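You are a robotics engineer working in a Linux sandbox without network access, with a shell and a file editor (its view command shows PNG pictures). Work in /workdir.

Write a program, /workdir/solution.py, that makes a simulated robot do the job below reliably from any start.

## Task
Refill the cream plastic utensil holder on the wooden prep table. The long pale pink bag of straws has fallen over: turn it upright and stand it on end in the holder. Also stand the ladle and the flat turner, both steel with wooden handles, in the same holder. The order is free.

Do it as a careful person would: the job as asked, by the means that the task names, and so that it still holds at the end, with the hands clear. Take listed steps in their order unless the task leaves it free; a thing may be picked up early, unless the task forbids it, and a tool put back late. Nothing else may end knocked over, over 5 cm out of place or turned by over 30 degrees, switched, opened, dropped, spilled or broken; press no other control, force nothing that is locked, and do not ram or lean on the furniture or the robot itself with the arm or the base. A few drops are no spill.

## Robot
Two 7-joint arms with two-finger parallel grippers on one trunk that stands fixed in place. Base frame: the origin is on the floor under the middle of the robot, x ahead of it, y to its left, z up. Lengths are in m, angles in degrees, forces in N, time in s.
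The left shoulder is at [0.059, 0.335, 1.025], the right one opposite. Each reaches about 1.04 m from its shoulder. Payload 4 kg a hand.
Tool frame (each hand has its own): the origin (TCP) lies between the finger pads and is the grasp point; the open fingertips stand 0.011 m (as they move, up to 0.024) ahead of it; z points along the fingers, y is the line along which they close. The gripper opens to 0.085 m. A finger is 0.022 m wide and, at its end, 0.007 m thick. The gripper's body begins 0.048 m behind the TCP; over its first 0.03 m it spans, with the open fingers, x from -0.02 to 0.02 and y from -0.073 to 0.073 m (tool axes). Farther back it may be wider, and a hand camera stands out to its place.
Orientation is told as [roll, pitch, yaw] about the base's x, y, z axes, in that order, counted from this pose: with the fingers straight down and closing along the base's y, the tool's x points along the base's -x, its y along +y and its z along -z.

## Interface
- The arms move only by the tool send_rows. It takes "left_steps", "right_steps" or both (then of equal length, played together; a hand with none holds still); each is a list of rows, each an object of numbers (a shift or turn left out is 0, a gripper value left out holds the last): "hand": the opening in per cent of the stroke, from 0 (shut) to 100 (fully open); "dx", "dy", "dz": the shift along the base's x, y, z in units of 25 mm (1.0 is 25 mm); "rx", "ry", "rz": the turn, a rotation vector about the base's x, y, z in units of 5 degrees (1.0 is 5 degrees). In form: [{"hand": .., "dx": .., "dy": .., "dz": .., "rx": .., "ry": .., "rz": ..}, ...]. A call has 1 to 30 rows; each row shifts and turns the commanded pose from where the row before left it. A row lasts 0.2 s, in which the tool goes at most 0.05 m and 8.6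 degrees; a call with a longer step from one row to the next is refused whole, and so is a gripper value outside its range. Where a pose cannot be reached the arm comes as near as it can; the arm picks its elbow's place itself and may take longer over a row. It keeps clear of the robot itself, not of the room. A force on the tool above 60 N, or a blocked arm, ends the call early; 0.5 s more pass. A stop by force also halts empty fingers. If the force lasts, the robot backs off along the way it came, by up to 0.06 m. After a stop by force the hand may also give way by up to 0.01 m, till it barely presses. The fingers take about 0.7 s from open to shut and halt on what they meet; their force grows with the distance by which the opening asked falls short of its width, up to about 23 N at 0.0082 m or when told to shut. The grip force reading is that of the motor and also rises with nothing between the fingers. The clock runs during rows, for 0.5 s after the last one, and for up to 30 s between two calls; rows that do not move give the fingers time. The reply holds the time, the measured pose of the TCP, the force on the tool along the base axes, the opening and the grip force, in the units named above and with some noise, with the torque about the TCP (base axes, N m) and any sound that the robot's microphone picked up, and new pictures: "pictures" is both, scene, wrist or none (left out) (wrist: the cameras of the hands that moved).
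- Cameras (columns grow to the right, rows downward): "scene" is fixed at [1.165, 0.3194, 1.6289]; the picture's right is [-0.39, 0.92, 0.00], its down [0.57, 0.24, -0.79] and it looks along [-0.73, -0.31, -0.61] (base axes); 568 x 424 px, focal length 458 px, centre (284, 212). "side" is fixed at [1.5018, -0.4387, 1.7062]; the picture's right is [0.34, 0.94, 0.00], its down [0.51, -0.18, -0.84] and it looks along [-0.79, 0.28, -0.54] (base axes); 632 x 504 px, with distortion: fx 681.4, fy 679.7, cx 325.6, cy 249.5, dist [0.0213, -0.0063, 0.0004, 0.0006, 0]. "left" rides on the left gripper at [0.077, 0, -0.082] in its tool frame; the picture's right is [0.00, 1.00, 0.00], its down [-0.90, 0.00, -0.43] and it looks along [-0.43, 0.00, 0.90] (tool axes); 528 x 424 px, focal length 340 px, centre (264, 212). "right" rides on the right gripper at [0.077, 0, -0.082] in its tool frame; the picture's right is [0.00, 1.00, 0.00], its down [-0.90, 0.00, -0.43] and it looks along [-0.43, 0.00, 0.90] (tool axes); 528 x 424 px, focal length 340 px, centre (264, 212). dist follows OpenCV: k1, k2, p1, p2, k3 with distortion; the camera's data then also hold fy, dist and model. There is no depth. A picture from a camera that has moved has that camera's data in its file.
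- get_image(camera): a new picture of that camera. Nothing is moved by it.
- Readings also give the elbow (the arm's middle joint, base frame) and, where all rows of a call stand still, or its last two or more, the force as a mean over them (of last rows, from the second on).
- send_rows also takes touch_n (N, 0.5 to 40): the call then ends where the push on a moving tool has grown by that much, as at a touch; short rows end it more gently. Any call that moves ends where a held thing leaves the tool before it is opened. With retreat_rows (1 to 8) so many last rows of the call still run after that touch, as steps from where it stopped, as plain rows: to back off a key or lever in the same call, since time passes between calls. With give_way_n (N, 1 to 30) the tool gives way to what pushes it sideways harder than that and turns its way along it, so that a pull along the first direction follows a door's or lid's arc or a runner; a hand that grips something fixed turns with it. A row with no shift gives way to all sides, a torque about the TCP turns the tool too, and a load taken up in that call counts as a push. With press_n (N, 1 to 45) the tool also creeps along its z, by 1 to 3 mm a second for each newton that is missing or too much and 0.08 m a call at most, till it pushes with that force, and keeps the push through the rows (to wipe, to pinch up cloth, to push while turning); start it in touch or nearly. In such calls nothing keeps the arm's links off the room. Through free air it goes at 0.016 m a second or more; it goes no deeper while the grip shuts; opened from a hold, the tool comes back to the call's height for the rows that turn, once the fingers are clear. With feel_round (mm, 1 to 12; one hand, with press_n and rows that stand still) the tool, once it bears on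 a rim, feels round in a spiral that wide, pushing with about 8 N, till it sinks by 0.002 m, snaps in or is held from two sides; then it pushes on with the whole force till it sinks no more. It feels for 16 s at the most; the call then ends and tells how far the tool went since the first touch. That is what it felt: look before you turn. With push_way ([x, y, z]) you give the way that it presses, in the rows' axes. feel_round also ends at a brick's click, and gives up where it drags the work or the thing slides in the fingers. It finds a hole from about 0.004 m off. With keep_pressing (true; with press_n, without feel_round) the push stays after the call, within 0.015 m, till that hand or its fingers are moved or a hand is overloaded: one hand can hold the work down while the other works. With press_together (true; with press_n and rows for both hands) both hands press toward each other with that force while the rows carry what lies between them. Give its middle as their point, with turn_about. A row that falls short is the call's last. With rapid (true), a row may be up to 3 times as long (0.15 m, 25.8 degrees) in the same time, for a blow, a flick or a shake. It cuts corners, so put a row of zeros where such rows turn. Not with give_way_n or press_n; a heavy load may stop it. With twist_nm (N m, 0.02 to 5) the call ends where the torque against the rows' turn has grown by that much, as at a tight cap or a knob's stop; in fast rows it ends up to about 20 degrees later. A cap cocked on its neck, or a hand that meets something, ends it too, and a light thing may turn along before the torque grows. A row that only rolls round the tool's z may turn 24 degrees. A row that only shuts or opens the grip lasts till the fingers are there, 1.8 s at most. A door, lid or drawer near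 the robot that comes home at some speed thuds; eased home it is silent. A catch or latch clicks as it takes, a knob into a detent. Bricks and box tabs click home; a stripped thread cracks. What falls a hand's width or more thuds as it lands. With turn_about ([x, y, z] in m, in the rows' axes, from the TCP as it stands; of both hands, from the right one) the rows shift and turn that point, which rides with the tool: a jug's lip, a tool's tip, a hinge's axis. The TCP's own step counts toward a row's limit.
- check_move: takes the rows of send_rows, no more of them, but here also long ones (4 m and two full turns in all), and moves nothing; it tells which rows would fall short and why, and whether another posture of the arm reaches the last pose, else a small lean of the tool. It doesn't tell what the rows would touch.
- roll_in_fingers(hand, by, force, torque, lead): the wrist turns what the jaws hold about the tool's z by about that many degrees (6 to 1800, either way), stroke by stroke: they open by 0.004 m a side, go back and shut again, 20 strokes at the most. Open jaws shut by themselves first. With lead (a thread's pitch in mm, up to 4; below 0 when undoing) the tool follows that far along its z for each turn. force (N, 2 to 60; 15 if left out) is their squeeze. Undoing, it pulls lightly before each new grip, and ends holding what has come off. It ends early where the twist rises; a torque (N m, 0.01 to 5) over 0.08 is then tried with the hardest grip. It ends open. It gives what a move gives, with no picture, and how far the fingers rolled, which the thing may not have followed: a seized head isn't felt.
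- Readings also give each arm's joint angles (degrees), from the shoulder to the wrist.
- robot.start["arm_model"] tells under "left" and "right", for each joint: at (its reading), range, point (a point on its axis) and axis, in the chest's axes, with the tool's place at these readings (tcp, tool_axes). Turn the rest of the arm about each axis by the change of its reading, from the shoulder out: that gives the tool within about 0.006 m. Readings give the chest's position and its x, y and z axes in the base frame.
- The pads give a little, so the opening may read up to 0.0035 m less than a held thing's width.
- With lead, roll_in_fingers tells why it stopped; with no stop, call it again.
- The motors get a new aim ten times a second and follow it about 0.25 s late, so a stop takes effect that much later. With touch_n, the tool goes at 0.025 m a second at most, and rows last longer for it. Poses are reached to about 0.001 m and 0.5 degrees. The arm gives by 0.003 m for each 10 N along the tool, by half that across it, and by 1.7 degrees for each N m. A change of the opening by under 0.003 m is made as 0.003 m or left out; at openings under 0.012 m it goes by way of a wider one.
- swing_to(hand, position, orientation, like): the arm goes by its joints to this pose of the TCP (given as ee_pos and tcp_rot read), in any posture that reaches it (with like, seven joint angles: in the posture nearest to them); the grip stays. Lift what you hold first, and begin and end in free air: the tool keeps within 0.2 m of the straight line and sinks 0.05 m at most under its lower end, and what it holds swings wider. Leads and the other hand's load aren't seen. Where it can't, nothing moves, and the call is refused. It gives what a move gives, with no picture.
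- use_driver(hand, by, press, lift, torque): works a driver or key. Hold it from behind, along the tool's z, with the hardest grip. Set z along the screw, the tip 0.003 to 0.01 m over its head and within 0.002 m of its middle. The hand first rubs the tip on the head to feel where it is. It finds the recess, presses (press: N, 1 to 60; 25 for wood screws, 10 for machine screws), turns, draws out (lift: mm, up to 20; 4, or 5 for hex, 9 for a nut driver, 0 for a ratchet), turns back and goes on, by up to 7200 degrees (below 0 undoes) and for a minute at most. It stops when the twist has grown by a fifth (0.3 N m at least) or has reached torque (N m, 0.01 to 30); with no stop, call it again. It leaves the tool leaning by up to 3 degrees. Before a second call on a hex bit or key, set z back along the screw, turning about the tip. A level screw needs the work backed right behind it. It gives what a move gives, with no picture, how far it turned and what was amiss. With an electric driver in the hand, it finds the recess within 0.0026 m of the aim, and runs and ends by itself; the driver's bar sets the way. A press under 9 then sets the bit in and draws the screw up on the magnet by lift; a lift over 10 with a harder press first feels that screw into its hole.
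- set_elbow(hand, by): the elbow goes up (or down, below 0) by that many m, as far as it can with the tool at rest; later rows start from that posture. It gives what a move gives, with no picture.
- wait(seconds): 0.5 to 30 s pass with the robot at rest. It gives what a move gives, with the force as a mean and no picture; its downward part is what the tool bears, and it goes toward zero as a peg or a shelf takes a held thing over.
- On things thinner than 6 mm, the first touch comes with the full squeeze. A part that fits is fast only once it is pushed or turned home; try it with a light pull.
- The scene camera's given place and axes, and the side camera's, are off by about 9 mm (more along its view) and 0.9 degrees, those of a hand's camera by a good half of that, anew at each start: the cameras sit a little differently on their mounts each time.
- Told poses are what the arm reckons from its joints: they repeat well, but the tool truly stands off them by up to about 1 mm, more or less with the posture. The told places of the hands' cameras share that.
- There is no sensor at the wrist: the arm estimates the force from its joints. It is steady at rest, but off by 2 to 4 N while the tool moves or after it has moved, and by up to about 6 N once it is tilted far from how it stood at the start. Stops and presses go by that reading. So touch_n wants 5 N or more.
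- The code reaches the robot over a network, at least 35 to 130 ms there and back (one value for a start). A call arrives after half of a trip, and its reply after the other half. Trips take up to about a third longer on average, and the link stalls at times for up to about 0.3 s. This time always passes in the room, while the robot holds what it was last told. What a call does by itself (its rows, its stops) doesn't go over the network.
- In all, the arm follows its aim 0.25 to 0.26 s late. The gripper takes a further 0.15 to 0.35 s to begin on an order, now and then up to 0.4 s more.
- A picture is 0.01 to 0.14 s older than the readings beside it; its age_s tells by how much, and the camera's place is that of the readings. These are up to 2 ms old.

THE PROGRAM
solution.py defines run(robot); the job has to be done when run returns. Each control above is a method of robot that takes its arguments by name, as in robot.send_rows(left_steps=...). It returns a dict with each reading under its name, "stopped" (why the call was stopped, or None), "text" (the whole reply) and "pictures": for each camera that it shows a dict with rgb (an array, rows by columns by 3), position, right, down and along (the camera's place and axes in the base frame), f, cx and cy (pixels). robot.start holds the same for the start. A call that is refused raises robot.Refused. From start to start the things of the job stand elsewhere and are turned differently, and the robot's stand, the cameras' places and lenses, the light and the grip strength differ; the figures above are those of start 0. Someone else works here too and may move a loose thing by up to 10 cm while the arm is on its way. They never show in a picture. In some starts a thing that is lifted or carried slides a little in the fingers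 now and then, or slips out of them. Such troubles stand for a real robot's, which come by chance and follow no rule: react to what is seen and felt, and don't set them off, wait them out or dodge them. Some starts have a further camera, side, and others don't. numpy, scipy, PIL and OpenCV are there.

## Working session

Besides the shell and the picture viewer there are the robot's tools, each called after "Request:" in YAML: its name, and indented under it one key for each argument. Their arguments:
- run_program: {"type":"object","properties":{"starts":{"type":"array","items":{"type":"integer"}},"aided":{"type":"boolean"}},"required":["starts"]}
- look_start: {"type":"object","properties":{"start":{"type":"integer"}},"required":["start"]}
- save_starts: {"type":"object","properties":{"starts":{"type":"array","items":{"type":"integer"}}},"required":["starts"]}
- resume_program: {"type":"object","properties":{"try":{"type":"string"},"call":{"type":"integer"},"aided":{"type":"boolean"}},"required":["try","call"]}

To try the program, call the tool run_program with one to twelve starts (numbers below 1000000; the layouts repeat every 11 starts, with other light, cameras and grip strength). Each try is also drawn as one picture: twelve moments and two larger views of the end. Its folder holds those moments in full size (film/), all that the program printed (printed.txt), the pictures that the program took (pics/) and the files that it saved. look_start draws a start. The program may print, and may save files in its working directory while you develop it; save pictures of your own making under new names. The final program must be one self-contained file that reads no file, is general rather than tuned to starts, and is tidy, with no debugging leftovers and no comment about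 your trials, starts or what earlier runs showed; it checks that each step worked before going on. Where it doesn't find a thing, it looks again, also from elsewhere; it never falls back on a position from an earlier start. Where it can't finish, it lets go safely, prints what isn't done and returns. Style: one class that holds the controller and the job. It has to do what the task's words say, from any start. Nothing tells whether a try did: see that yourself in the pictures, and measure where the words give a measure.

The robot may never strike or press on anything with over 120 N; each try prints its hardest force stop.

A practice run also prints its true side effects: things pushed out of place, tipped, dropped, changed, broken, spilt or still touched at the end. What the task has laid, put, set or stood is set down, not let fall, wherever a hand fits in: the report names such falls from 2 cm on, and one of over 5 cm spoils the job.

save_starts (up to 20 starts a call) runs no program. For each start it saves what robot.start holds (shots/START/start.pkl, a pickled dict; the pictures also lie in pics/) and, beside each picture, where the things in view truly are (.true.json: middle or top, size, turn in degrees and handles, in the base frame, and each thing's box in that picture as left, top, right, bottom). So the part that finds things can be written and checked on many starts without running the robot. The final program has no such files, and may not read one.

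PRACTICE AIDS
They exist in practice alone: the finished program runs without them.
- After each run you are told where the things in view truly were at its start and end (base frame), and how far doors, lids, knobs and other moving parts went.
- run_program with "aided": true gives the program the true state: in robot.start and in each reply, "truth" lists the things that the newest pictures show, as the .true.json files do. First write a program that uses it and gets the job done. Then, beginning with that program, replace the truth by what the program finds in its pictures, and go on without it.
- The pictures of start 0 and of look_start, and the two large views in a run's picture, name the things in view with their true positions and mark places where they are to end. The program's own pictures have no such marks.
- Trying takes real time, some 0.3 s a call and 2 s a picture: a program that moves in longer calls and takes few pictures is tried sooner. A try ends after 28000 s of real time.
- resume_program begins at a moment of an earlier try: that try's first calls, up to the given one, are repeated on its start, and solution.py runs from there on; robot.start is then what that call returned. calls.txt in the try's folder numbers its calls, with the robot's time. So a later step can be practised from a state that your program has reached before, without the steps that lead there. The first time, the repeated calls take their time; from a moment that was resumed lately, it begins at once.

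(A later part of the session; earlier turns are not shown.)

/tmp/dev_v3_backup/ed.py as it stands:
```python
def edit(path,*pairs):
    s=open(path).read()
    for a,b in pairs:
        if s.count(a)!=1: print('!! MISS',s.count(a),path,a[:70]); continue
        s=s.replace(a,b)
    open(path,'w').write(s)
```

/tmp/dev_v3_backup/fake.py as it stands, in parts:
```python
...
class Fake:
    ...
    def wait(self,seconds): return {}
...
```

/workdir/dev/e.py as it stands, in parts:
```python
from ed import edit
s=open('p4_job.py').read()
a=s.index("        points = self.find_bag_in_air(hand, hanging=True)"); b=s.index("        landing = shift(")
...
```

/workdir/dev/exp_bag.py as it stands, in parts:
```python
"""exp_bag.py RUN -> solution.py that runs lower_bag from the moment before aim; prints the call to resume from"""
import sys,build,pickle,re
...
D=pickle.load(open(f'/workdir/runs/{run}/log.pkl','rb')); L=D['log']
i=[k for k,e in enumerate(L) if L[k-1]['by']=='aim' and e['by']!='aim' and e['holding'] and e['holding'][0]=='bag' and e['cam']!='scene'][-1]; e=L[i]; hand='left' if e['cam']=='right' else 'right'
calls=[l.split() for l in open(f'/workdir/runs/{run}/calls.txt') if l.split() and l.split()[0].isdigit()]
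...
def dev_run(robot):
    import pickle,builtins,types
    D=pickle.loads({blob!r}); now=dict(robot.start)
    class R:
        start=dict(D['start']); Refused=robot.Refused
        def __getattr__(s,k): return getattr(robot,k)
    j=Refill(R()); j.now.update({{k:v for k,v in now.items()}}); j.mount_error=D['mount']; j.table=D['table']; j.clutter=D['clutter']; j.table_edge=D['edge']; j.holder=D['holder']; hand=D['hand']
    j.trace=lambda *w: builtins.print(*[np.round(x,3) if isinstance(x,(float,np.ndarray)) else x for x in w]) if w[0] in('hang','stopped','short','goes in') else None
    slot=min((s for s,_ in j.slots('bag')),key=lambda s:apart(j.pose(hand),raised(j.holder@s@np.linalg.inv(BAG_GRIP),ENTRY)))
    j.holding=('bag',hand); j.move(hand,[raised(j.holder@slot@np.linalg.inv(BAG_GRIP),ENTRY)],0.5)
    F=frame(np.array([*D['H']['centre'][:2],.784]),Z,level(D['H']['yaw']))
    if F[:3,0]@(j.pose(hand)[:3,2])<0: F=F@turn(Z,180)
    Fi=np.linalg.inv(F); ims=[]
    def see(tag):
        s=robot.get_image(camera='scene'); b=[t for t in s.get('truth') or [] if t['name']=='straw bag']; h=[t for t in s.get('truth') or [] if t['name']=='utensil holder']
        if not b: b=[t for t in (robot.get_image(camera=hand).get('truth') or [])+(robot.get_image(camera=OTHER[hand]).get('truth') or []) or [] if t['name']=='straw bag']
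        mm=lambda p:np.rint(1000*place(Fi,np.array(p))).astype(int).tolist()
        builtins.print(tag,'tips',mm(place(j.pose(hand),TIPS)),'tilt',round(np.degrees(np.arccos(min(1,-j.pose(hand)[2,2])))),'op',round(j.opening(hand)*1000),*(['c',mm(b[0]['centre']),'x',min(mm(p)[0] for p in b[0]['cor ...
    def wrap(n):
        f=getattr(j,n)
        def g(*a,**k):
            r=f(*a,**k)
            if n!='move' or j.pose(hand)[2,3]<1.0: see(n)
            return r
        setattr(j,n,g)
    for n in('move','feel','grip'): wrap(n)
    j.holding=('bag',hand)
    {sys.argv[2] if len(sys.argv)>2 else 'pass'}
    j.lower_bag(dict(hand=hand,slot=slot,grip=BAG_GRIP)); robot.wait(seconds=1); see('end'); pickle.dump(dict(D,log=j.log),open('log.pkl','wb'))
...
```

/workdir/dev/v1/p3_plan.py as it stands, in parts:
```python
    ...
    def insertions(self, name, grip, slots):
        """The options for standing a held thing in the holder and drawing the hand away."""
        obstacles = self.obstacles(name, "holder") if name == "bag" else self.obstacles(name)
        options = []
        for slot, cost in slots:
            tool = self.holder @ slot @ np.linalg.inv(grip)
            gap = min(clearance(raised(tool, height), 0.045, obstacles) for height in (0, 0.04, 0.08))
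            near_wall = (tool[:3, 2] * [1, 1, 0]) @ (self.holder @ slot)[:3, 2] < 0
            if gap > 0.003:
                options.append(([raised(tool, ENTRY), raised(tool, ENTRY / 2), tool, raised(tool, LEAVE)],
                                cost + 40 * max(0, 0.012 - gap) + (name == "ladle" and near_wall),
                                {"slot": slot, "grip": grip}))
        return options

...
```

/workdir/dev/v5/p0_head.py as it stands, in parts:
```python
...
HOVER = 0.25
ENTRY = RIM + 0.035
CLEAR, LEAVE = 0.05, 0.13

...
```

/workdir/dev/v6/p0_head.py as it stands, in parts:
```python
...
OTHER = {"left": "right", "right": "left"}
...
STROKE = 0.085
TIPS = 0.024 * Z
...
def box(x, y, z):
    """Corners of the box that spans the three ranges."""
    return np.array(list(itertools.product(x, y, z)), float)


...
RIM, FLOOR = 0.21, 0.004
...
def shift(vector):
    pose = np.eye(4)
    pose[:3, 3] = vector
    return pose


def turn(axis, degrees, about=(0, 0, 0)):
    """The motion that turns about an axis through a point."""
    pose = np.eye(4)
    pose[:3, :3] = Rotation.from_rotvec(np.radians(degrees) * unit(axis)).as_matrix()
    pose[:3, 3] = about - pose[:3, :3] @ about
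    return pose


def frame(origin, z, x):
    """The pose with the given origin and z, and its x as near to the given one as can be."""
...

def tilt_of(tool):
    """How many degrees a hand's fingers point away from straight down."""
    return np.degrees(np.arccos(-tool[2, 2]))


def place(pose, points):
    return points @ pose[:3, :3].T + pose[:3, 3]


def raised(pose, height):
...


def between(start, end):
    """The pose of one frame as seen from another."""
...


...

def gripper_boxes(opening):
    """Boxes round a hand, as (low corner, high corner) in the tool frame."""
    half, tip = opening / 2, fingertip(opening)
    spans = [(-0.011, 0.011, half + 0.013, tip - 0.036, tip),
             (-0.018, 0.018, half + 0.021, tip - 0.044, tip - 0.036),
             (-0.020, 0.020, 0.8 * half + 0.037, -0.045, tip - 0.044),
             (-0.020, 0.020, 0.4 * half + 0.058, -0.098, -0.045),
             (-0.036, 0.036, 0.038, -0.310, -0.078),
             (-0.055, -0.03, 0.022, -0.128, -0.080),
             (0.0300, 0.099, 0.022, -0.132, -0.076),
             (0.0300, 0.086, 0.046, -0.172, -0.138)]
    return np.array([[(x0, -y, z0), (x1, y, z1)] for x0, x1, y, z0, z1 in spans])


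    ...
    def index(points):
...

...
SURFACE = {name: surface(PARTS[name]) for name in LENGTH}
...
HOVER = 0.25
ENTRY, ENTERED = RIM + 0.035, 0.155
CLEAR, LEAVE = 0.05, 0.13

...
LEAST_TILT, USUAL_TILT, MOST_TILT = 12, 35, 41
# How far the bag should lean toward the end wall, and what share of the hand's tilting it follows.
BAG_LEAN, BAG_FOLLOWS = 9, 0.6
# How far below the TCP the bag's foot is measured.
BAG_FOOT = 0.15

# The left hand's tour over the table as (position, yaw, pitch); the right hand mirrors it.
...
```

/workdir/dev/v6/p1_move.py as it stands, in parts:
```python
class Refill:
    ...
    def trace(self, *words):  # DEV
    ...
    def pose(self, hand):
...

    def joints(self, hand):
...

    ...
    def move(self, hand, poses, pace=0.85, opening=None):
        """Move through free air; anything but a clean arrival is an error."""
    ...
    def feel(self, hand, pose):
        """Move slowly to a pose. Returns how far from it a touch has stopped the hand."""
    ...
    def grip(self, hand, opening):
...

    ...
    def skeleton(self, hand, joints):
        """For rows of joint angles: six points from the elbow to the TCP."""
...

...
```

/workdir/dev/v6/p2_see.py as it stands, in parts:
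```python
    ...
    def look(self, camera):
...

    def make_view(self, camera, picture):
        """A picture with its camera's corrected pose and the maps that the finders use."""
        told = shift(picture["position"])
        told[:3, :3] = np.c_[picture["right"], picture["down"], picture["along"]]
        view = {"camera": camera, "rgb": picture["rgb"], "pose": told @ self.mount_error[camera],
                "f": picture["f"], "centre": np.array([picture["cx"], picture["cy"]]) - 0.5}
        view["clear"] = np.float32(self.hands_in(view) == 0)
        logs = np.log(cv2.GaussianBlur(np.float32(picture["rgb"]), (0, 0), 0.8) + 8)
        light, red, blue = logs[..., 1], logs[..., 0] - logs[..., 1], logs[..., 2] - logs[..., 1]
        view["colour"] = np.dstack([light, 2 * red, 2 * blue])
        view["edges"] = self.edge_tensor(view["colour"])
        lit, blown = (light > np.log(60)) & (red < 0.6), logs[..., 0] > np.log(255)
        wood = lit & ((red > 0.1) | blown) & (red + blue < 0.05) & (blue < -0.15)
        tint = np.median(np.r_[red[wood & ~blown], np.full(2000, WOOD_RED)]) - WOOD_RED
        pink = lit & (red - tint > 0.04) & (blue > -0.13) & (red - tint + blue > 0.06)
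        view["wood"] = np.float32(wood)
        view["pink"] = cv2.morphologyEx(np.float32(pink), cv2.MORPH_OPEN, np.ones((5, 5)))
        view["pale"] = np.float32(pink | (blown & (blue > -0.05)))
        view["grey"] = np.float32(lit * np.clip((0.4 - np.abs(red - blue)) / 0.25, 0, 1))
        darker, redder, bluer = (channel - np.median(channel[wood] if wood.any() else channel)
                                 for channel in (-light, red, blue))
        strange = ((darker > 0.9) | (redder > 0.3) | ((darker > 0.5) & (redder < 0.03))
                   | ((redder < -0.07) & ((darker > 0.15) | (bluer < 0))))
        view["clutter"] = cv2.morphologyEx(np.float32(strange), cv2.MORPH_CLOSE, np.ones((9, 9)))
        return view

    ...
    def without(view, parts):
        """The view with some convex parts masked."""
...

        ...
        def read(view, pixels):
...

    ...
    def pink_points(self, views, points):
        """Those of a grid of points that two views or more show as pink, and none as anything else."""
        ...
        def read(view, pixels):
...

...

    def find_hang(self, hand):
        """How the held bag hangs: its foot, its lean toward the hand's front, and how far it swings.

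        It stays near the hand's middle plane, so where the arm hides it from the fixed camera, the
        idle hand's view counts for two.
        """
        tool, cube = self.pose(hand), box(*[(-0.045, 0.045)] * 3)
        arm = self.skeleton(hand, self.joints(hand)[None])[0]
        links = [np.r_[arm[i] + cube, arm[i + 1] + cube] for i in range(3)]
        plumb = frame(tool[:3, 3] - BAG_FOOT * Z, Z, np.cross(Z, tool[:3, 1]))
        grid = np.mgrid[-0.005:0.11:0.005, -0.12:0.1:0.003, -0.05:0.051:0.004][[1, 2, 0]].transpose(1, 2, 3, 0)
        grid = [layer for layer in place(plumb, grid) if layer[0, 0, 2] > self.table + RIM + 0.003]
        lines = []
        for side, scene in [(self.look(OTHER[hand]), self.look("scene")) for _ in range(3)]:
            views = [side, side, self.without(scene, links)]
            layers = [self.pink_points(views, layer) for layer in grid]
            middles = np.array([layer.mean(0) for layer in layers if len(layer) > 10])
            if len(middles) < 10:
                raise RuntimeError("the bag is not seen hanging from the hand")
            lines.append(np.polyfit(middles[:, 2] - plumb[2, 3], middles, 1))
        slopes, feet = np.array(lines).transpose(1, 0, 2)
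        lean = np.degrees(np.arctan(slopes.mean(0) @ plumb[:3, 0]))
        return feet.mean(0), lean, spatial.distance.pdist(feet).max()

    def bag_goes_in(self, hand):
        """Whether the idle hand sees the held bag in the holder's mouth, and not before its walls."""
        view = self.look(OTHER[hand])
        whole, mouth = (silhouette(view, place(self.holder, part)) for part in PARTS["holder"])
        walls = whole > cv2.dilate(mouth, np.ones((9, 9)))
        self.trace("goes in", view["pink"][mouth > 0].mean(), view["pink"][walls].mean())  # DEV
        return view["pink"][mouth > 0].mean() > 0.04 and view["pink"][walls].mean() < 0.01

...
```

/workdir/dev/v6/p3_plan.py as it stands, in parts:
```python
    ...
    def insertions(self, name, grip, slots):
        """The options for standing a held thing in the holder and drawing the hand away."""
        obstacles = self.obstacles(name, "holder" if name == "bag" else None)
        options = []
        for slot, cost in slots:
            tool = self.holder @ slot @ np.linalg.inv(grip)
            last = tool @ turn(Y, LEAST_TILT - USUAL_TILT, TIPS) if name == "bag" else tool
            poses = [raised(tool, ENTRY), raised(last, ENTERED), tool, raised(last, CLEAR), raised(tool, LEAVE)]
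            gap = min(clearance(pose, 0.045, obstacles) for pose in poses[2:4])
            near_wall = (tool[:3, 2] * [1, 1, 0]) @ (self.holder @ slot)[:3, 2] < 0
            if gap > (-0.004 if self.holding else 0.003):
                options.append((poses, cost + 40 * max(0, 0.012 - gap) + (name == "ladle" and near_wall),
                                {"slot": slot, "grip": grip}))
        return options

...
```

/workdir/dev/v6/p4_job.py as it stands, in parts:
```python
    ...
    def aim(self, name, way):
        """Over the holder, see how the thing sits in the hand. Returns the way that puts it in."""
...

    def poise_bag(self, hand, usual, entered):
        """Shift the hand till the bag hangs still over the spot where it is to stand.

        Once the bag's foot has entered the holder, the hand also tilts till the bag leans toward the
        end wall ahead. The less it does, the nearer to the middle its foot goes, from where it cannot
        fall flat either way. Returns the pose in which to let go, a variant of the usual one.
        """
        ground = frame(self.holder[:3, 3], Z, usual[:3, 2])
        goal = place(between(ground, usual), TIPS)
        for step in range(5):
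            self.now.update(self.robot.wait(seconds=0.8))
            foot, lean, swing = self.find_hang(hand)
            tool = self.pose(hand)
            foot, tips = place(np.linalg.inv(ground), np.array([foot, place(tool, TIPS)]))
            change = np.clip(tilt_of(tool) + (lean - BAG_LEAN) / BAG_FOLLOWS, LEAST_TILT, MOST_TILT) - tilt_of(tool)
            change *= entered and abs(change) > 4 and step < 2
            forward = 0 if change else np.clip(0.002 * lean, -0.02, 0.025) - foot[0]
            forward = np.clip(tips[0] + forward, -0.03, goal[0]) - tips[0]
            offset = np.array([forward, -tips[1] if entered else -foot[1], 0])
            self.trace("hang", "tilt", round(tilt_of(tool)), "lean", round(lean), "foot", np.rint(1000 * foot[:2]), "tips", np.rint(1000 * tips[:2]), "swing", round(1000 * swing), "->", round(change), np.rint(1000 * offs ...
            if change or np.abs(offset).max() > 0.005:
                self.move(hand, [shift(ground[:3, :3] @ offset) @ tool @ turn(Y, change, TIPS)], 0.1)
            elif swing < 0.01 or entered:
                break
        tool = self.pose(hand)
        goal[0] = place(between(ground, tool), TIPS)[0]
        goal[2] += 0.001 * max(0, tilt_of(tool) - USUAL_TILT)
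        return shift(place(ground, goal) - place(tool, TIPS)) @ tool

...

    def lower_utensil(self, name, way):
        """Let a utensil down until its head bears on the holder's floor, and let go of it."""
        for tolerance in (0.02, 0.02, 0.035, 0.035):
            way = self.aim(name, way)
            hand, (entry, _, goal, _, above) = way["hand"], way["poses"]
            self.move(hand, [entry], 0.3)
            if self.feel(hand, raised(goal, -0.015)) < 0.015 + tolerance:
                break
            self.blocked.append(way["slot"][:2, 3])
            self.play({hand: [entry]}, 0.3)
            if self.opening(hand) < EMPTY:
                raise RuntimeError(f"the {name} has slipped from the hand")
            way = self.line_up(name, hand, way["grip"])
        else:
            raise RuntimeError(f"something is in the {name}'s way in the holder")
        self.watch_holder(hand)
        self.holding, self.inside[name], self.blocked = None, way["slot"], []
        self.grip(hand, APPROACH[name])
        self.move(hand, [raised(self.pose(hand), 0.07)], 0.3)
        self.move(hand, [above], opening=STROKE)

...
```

View /workdir/runs/034_start917/film.png

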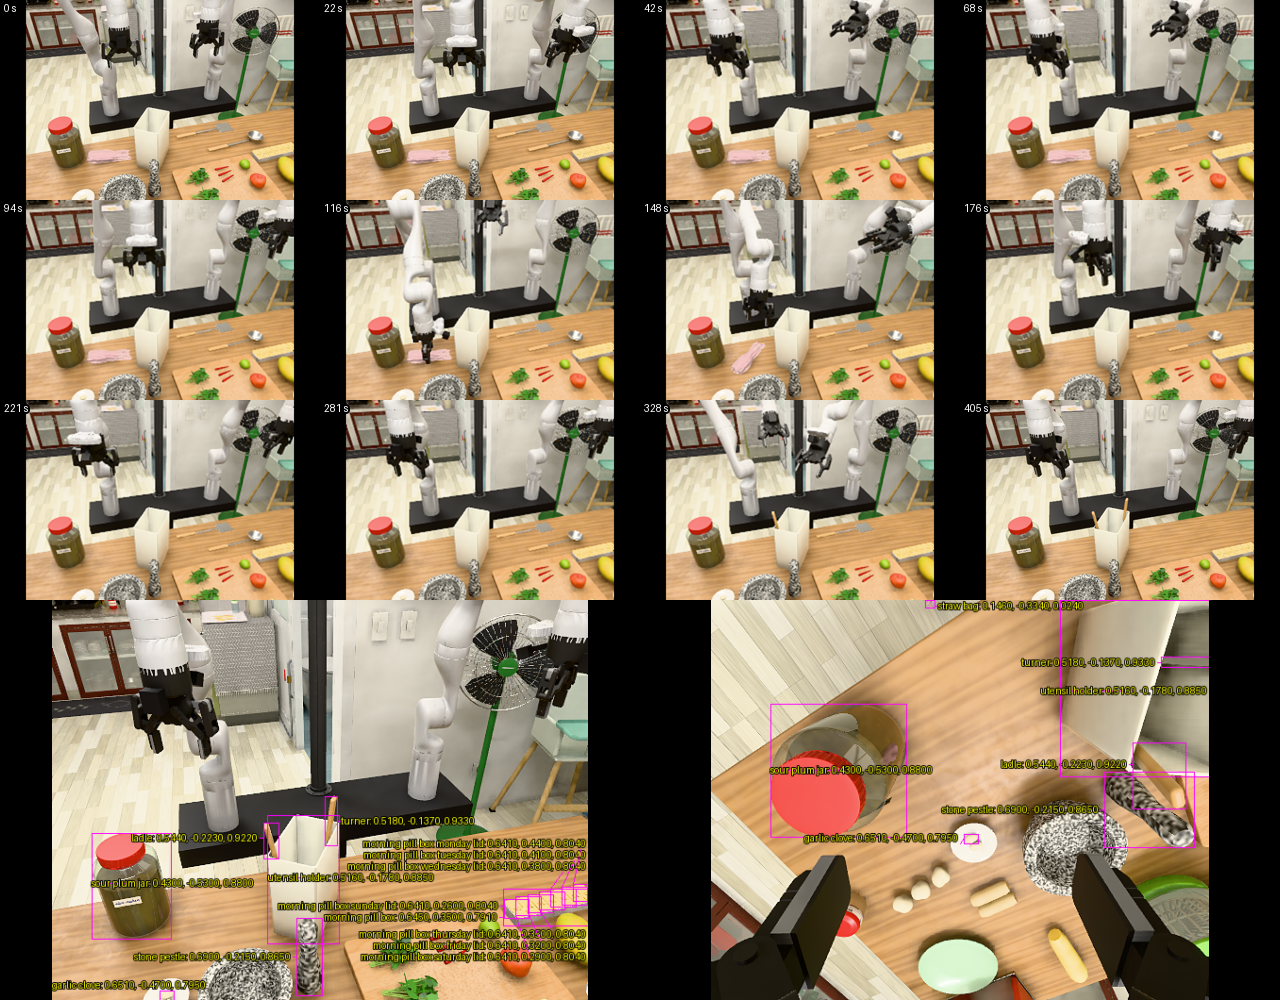

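```bash
cd /workdir/dev
python3 - <<'E'
from ed import edit
edit('p0_head.py',
("""# How far the bag should lean toward the end wall, and what share of the hand's tilting it follows.
BAG_LEAN, BAG_FOLLOWS = 9, 0.6
# How far below the TCP the bag's foot is measured.
BAG_FOOT = 0.15
""","""# How far past the holder's middle the bag's foot is to stand, and swings with each degree of tilt.
BAG_SPOT, BAG_SWING = 0.025, 0.0005
DEEPEST = 0.014
"""),
('''def tilt_of(tool):
    """How many degrees a hand's fingers point away from straight down."""
    return np.degrees(np.arccos(-tool[2, 2]))


''',''),
('''def gripper_boxes(opening):''','''def headroom(tilt):
    """How far the shut fingertips stand below the hand's body when it is tilted."""
    return 0.069 * np.cos(np.radians(tilt)) - 0.02 * np.sin(np.radians(tilt))


def gripper_boxes(opening):'''),
("ENTRY, ENTERED = RIM + 0.035, 0.155\n","ENTRY = RIM + 0.035\n"))
edit('p3_plan.py',("raised(last, ENTERED)","raised(tool, ENTRY / 2)"))
s=open('p2_see.py').read()
a=s.index('    def find_hang'); b=s.index('    def bag_goes_in')
s=s[:a]+'''    def find_foot(self, hand):
        """Where the foot of the hanging bag is, in each of three pairs of pictures.

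        It stays near the hand's middle plane, so where the arm hides it from the fixed camera, the
        idle hand's view counts for two.
        """
        tool, cube = self.pose(hand), box(*[(-0.045, 0.045)] * 3)
        arm = self.skeleton(hand, self.joints(hand)[None])[0]
        links = [np.r_[arm[i] + cube, arm[i + 1] + cube] for i in range(3)]
        grid = np.mgrid[-0.05:0.051:0.004, -0.12:0.121:0.003, -0.17:-0.12:0.005].transpose(1, 2, 3, 0)
        grid = place(frame(tool[:3, 3], Z, tool[:3, 1]), grid)
        pairs = [(self.look(OTHER[hand]), self.look("scene")) for _ in range(3)]
        clouds = [self.pink_points([side, side, self.without(scene, links)], grid) for side, scene in pairs]
        if min(map(len, clouds)) < 50:
            raise RuntimeError("the bag is not seen hanging from the hand")
        return np.array([cloud.mean(0) for cloud in clouds])

'''+s[b:]
s=s.replace('''        pink = lit & (red - tint > 0.04) & (blue > -0.13) & (red - tint + blue > 0.06)
''','''        pink = lit & (red - tint > 0.04) & (blue > -0.13 - 0.4 * (red - 0.2).clip(0)) & (red - tint + blue > 0.06)
''')
open('p2_see.py','w').write(s)
s=open('p4_job.py').read()
a=s.index('    def poise_bag'); b=s.index('    def lower_utensil')
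s=s[:a]+'''    def enter_bag(self, hand, ground):
        """Let the bag's foot into the holder, once it hangs still over the mouth.

        Returns how far the foot hangs ahead of the fingertips, along the x of the ground frame.
        """
        for _ in range(3):
            hangs = []
            for _ in range(4):
                self.now.update(self.robot.wait(seconds=0.8))
                tips = place(between(ground, self.pose(hand)), TIPS)
                feet = place(np.linalg.inv(ground), self.find_foot(hand))
                hangs += list(feet - tips)
                ahead, aside, _ = np.mean(hangs[-6:], axis=0)
                offset = np.array([min(0, BAG_SPOT - ahead - tips[0]), -0.7 * aside - tips[1], 0])
                self.trace("hang", np.rint(1000 * (feet - tips).mean(0)), "tips", np.rint(1000 * tips[:2]), "swing", round(1000 * spatial.distance.pdist(feet).max()), "->", np.rint(1000 * offset[:2]))  # DEV
                if np.abs(offset).max() > 0.004:
                    self.move(hand, [shift(ground[:3, :3] @ offset) @ self.pose(hand)], 0.1)
                elif spatial.distance.pdist(feet).max() < 0.01:
                    break
            entry = self.pose(hand)
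            self.move(hand, [raised(entry, -0.14)], 0.3)
            if self.bag_goes_in(hand):
                return ahead
            self.move(hand, [entry], 0.2)
        raise RuntimeError("the bag does not go into the holder")

    def lower_bag(self, way):
        """Stand the bag on the holder's floor, lean it on the end wall ahead, and let go of it.

        The hand turns as near to upright as the bag's hang allows, which lets it reach deeper. Below
        the rim its linkage would wedge between the long walls, so the fingers part only a little
        until the linkage is out.
        """
        way = self.aim("bag", way)
        hand, (_, _, usual, out, above) = way["hand"], way["poses"]
        ground = frame(self.holder[:3, 3], Z, usual[:3, 2])
        spare = place(between(ground, usual), TIPS)[0] + self.enter_bag(hand, ground) - BAG_SPOT
        tilt = np.clip(USUAL_TILT - (spare + 0.006) / BAG_SWING, LEAST_TILT, MOST_TILT)
        depth = min(DEEPEST, headroom(tilt) - headroom(USUAL_TILT))
        goal = raised(usual @ turn(Y, tilt - USUAL_TILT, TIPS), -depth)
        short = max(0, spare + BAG_SWING * (tilt - USUAL_TILT))
        landing, descent = (shift(-length * ground[:3, 0]) @ goal for length in (short, max(short, 0.008)))
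        self.trace("hang spare", spare, "tilt", tilt, "depth", depth, "short", short)  # DEV
        self.move(hand, [raised(descent, depth + 0.05)], 0.2)
        if any(self.feel(hand, pose) > 0.012 for pose in (raised(descent, depth + 0.01), landing, goal)):
            raise RuntimeError("something is in the bag's way in the holder")
        self.holding, self.straws = None, place(way["slot"], SURFACE["bag"])
        self.grip(hand, 0.0125)
        self.move(hand, [raised(out, 0.003 - CLEAR)], 0.2)
        self.grip(hand, 0.035)
        self.move(hand, [out], 0.2)
        self.move(hand, [above], opening=STROKE)

'''+s[b:]
open('p4_job.py','w').write(s)
edit('exp_bag.py',("e['cam']!='scene'][-1]; e=L[i]","e['cam']!='scene'][int(__import__('os').environ.get('N',-1))]; e=L[i]"),("('hang','stopped','short','goes in')","('hang','hang spare','stopped','short')"))
E
python3 exp_bag.py 030_start39
```

```text
030_start39 call 42
```

Request:
resume_program:
  try: "030_start39"
  call: 42
  aided: true

```text
start 39: the program ran to its end; ended at 88 s after 46 calls; force stops 0; side effects: none; picture: runs/035_start39/film.png
truly, at the start (base frame, m): ladle middle [0.63, 0.342, 0.793], turned 90.0 degrees; turner middle [0.495, 0.38, 0.784], turned -93.0 degrees; straw bag middle [0.576, -0.31, 0.795], turned 169.0 degrees; utensil holder middle [0.531, 0.051, 0.885], turned -67.0 degrees
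truly, at the end (base frame, m): ladle middle [0.63, 0.342, 0.793], turned 90.0 degrees; utensil box top [0.531, 0.051, 0.784], turned -67.0 degrees; turner middle [0.495, 0.38, 0.784], turned -93.0 degrees; straw bag middle [0.508, 0.081, 0.868]; utensil holder middle [0.531, 0.051, 0.885], turned -67.0 degrees; chilli middle [0.77, 0.12, 0.807], turned 90.0 degrees; basil bunch middle [0.79, 0.0, 0.816], turned 100.0 degrees; chilli middle [0.795, 0.12, 0.807], turned 98.0 degrees; lime middle [0.79, 0.21, 0.822], turned 90.0 degrees; chilli middle [0.82, 0.12, 0.807], turned 106.0 degrees; morning pill box sunday lid middle [0.741, 0.31, 0.804], turned to -0.0 degrees (shut 0.0, open 110.0); morning pill box saturday lid middle [0.741, 0.34, 0.804], turned to -0.0 degrees (shut 0.0, open 110.0); stone pestle middle [0.79, -0.165, 0.865], turned 90.0 degrees
truly, parts that move: morning pill box sunday lid turns from 0 (shut) to 110 (open) degrees: -0 at the start, -0 to -0 on the way, -0 at the end; morning pill box saturday lid turns from 0 (shut) to 110 (open) degrees: -0 at the start, -0 to -0 on the way, -0 at the end; morning pill box friday lid turns from 0 (shut) to 110 (open) degrees: -0 at the start, -0 to -0 on the way, -0 at the end
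hang [  -4.   -7. -124.] tips [57.  0.] swing 3 -> [-28.   5.]
hang [  -5.  -14. -124.] tips [30.  4.] swing 6 -> [-0.  3.]
hang spare 0.028 tilt 12.0 depth 0.014 short 0.016
feel tips [41, 0, 172] tilt 12 op 2 c [26, -6, 104] x 13 41 top 195 H [1, 0]
feel tips [41, 0, 150] tilt 12 op 2 c [26, -8, 87] x 13 43 top 173 H [1, 0]
feel tips [57, 0, 149] tilt 12 op 2 c [35, -7, 86] x 18 54 top 170 H [1, 0]
grip tips [57, 0, 149] tilt 12 op 13 c [33, -6, 86] x 18 53 top 176 H [1, 0]
move tips [57, 0, 166] tilt 12 op 13 c [33, -1, 87] x 18 51 top 178 H [1, 0]
grip tips [57, 0, 166] tilt 12 op 35 c [34, 6, 85] x 21 53 top 176 H [1, 0]
end tips [58, 0, 293] tilt 35 op 85 c [38, 9, 84] x 22 52 top 174 H [1, 0]
```

```bash
cd /workdir; ls; ls dev; wc -l dev/p*.py; cat dev/build.py
```

```text
dev
pics
runs
shots
solution.py
start0
bag2.py
bag3.py
bagstat.py
base.py
build.py
cal.py
clutter.pkl
col.py
e.py
ed.py
exp_bag.py
fake.py
g.py
gstat.py
hist.py
inhand.pkl
kin.py
m.png
m1.png
m_a.png
m_b.png
m_c.png
meas.py
mont.py
montage.py
o0.png
o2.png
o4.png
o5.png
o6.png
o9.png
p0_cart.bak
p0_head.py
p1_cart.bak
p1_move.py
p2_see.py
p3_plan.py
p4_job.py
reach.py
rp.py
show.py
sol_v3_dev.py
t1.py
t10.py
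t11.py
t12.py
t13.py
t14.py
t15.py
t16.py
t17.py
t18.py
t19.py
t2.py
t20.py
t21.py
t22.py
t23.py
t24.py
t25.py
t26.py
t27.py
t28.py
t29.py
t3.py
t30.py
t31.py
t32.py
t33.py
t34.py
t4.py
t5.py
t6.py
t7.py
t8.py
t9.py
tmask.py
tp.out
tp.sh
tplan.py
tr.sh
trand.py
tsee.py
v1
v2
v3
v4pre
v5
v6
views.py
views_005_6.pkl
  277 dev/p0_head.py
  288 dev/p1_move.py
  488 dev/p2_see.py
  183 dev/p3_plan.py
  307 dev/p4_job.py
 1543 total
"""python3 build.py final | dev [skip names...]"""
import sys,os
d=os.path.dirname(os.path.abspath(__file__))
def source(mode,skip=()):
    s=''.join(open(f'{d}/{p}.py').read() for p in ('p0_head','p1_move','p2_see','p3_plan','p4_job'))
    if mode=='final': return ''.join(l for l in s.splitlines(True) if '# DEV' not in l and not l.startswith('#DEV'))
    return s+f'''

SKIP={tuple(skip)!r}
def dev_run(robot):
    import sys, pickle, builtins, traceback
    out=open('trace.txt','w'); said=[]
    def pr(*a):
        builtins.print(*a,file=out,flush=True)
        if not str(a[0]).isdigit(): builtins.print(int(job.now['clock']),str(a[0])[:150])
    globals()['print']=pr
    job=Refill(robot)
    try: job.work()
    except Exception: builtins.print(traceback.format_exc()[-900:])
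    finally:
        job.trace('real',__import__('time').time()-job.began)
        pickle.dump(dict(log=job.log,mount=job.mount_error,start=robot.start,table=job.table,clutter=job.clutter,edge=job.table_edge),open('log.pkl','wb'))
'''
if __name__=='__main__': open(d+'/../solution.py','w').write(source(sys.argv[1],sys.argv[2:]))
```

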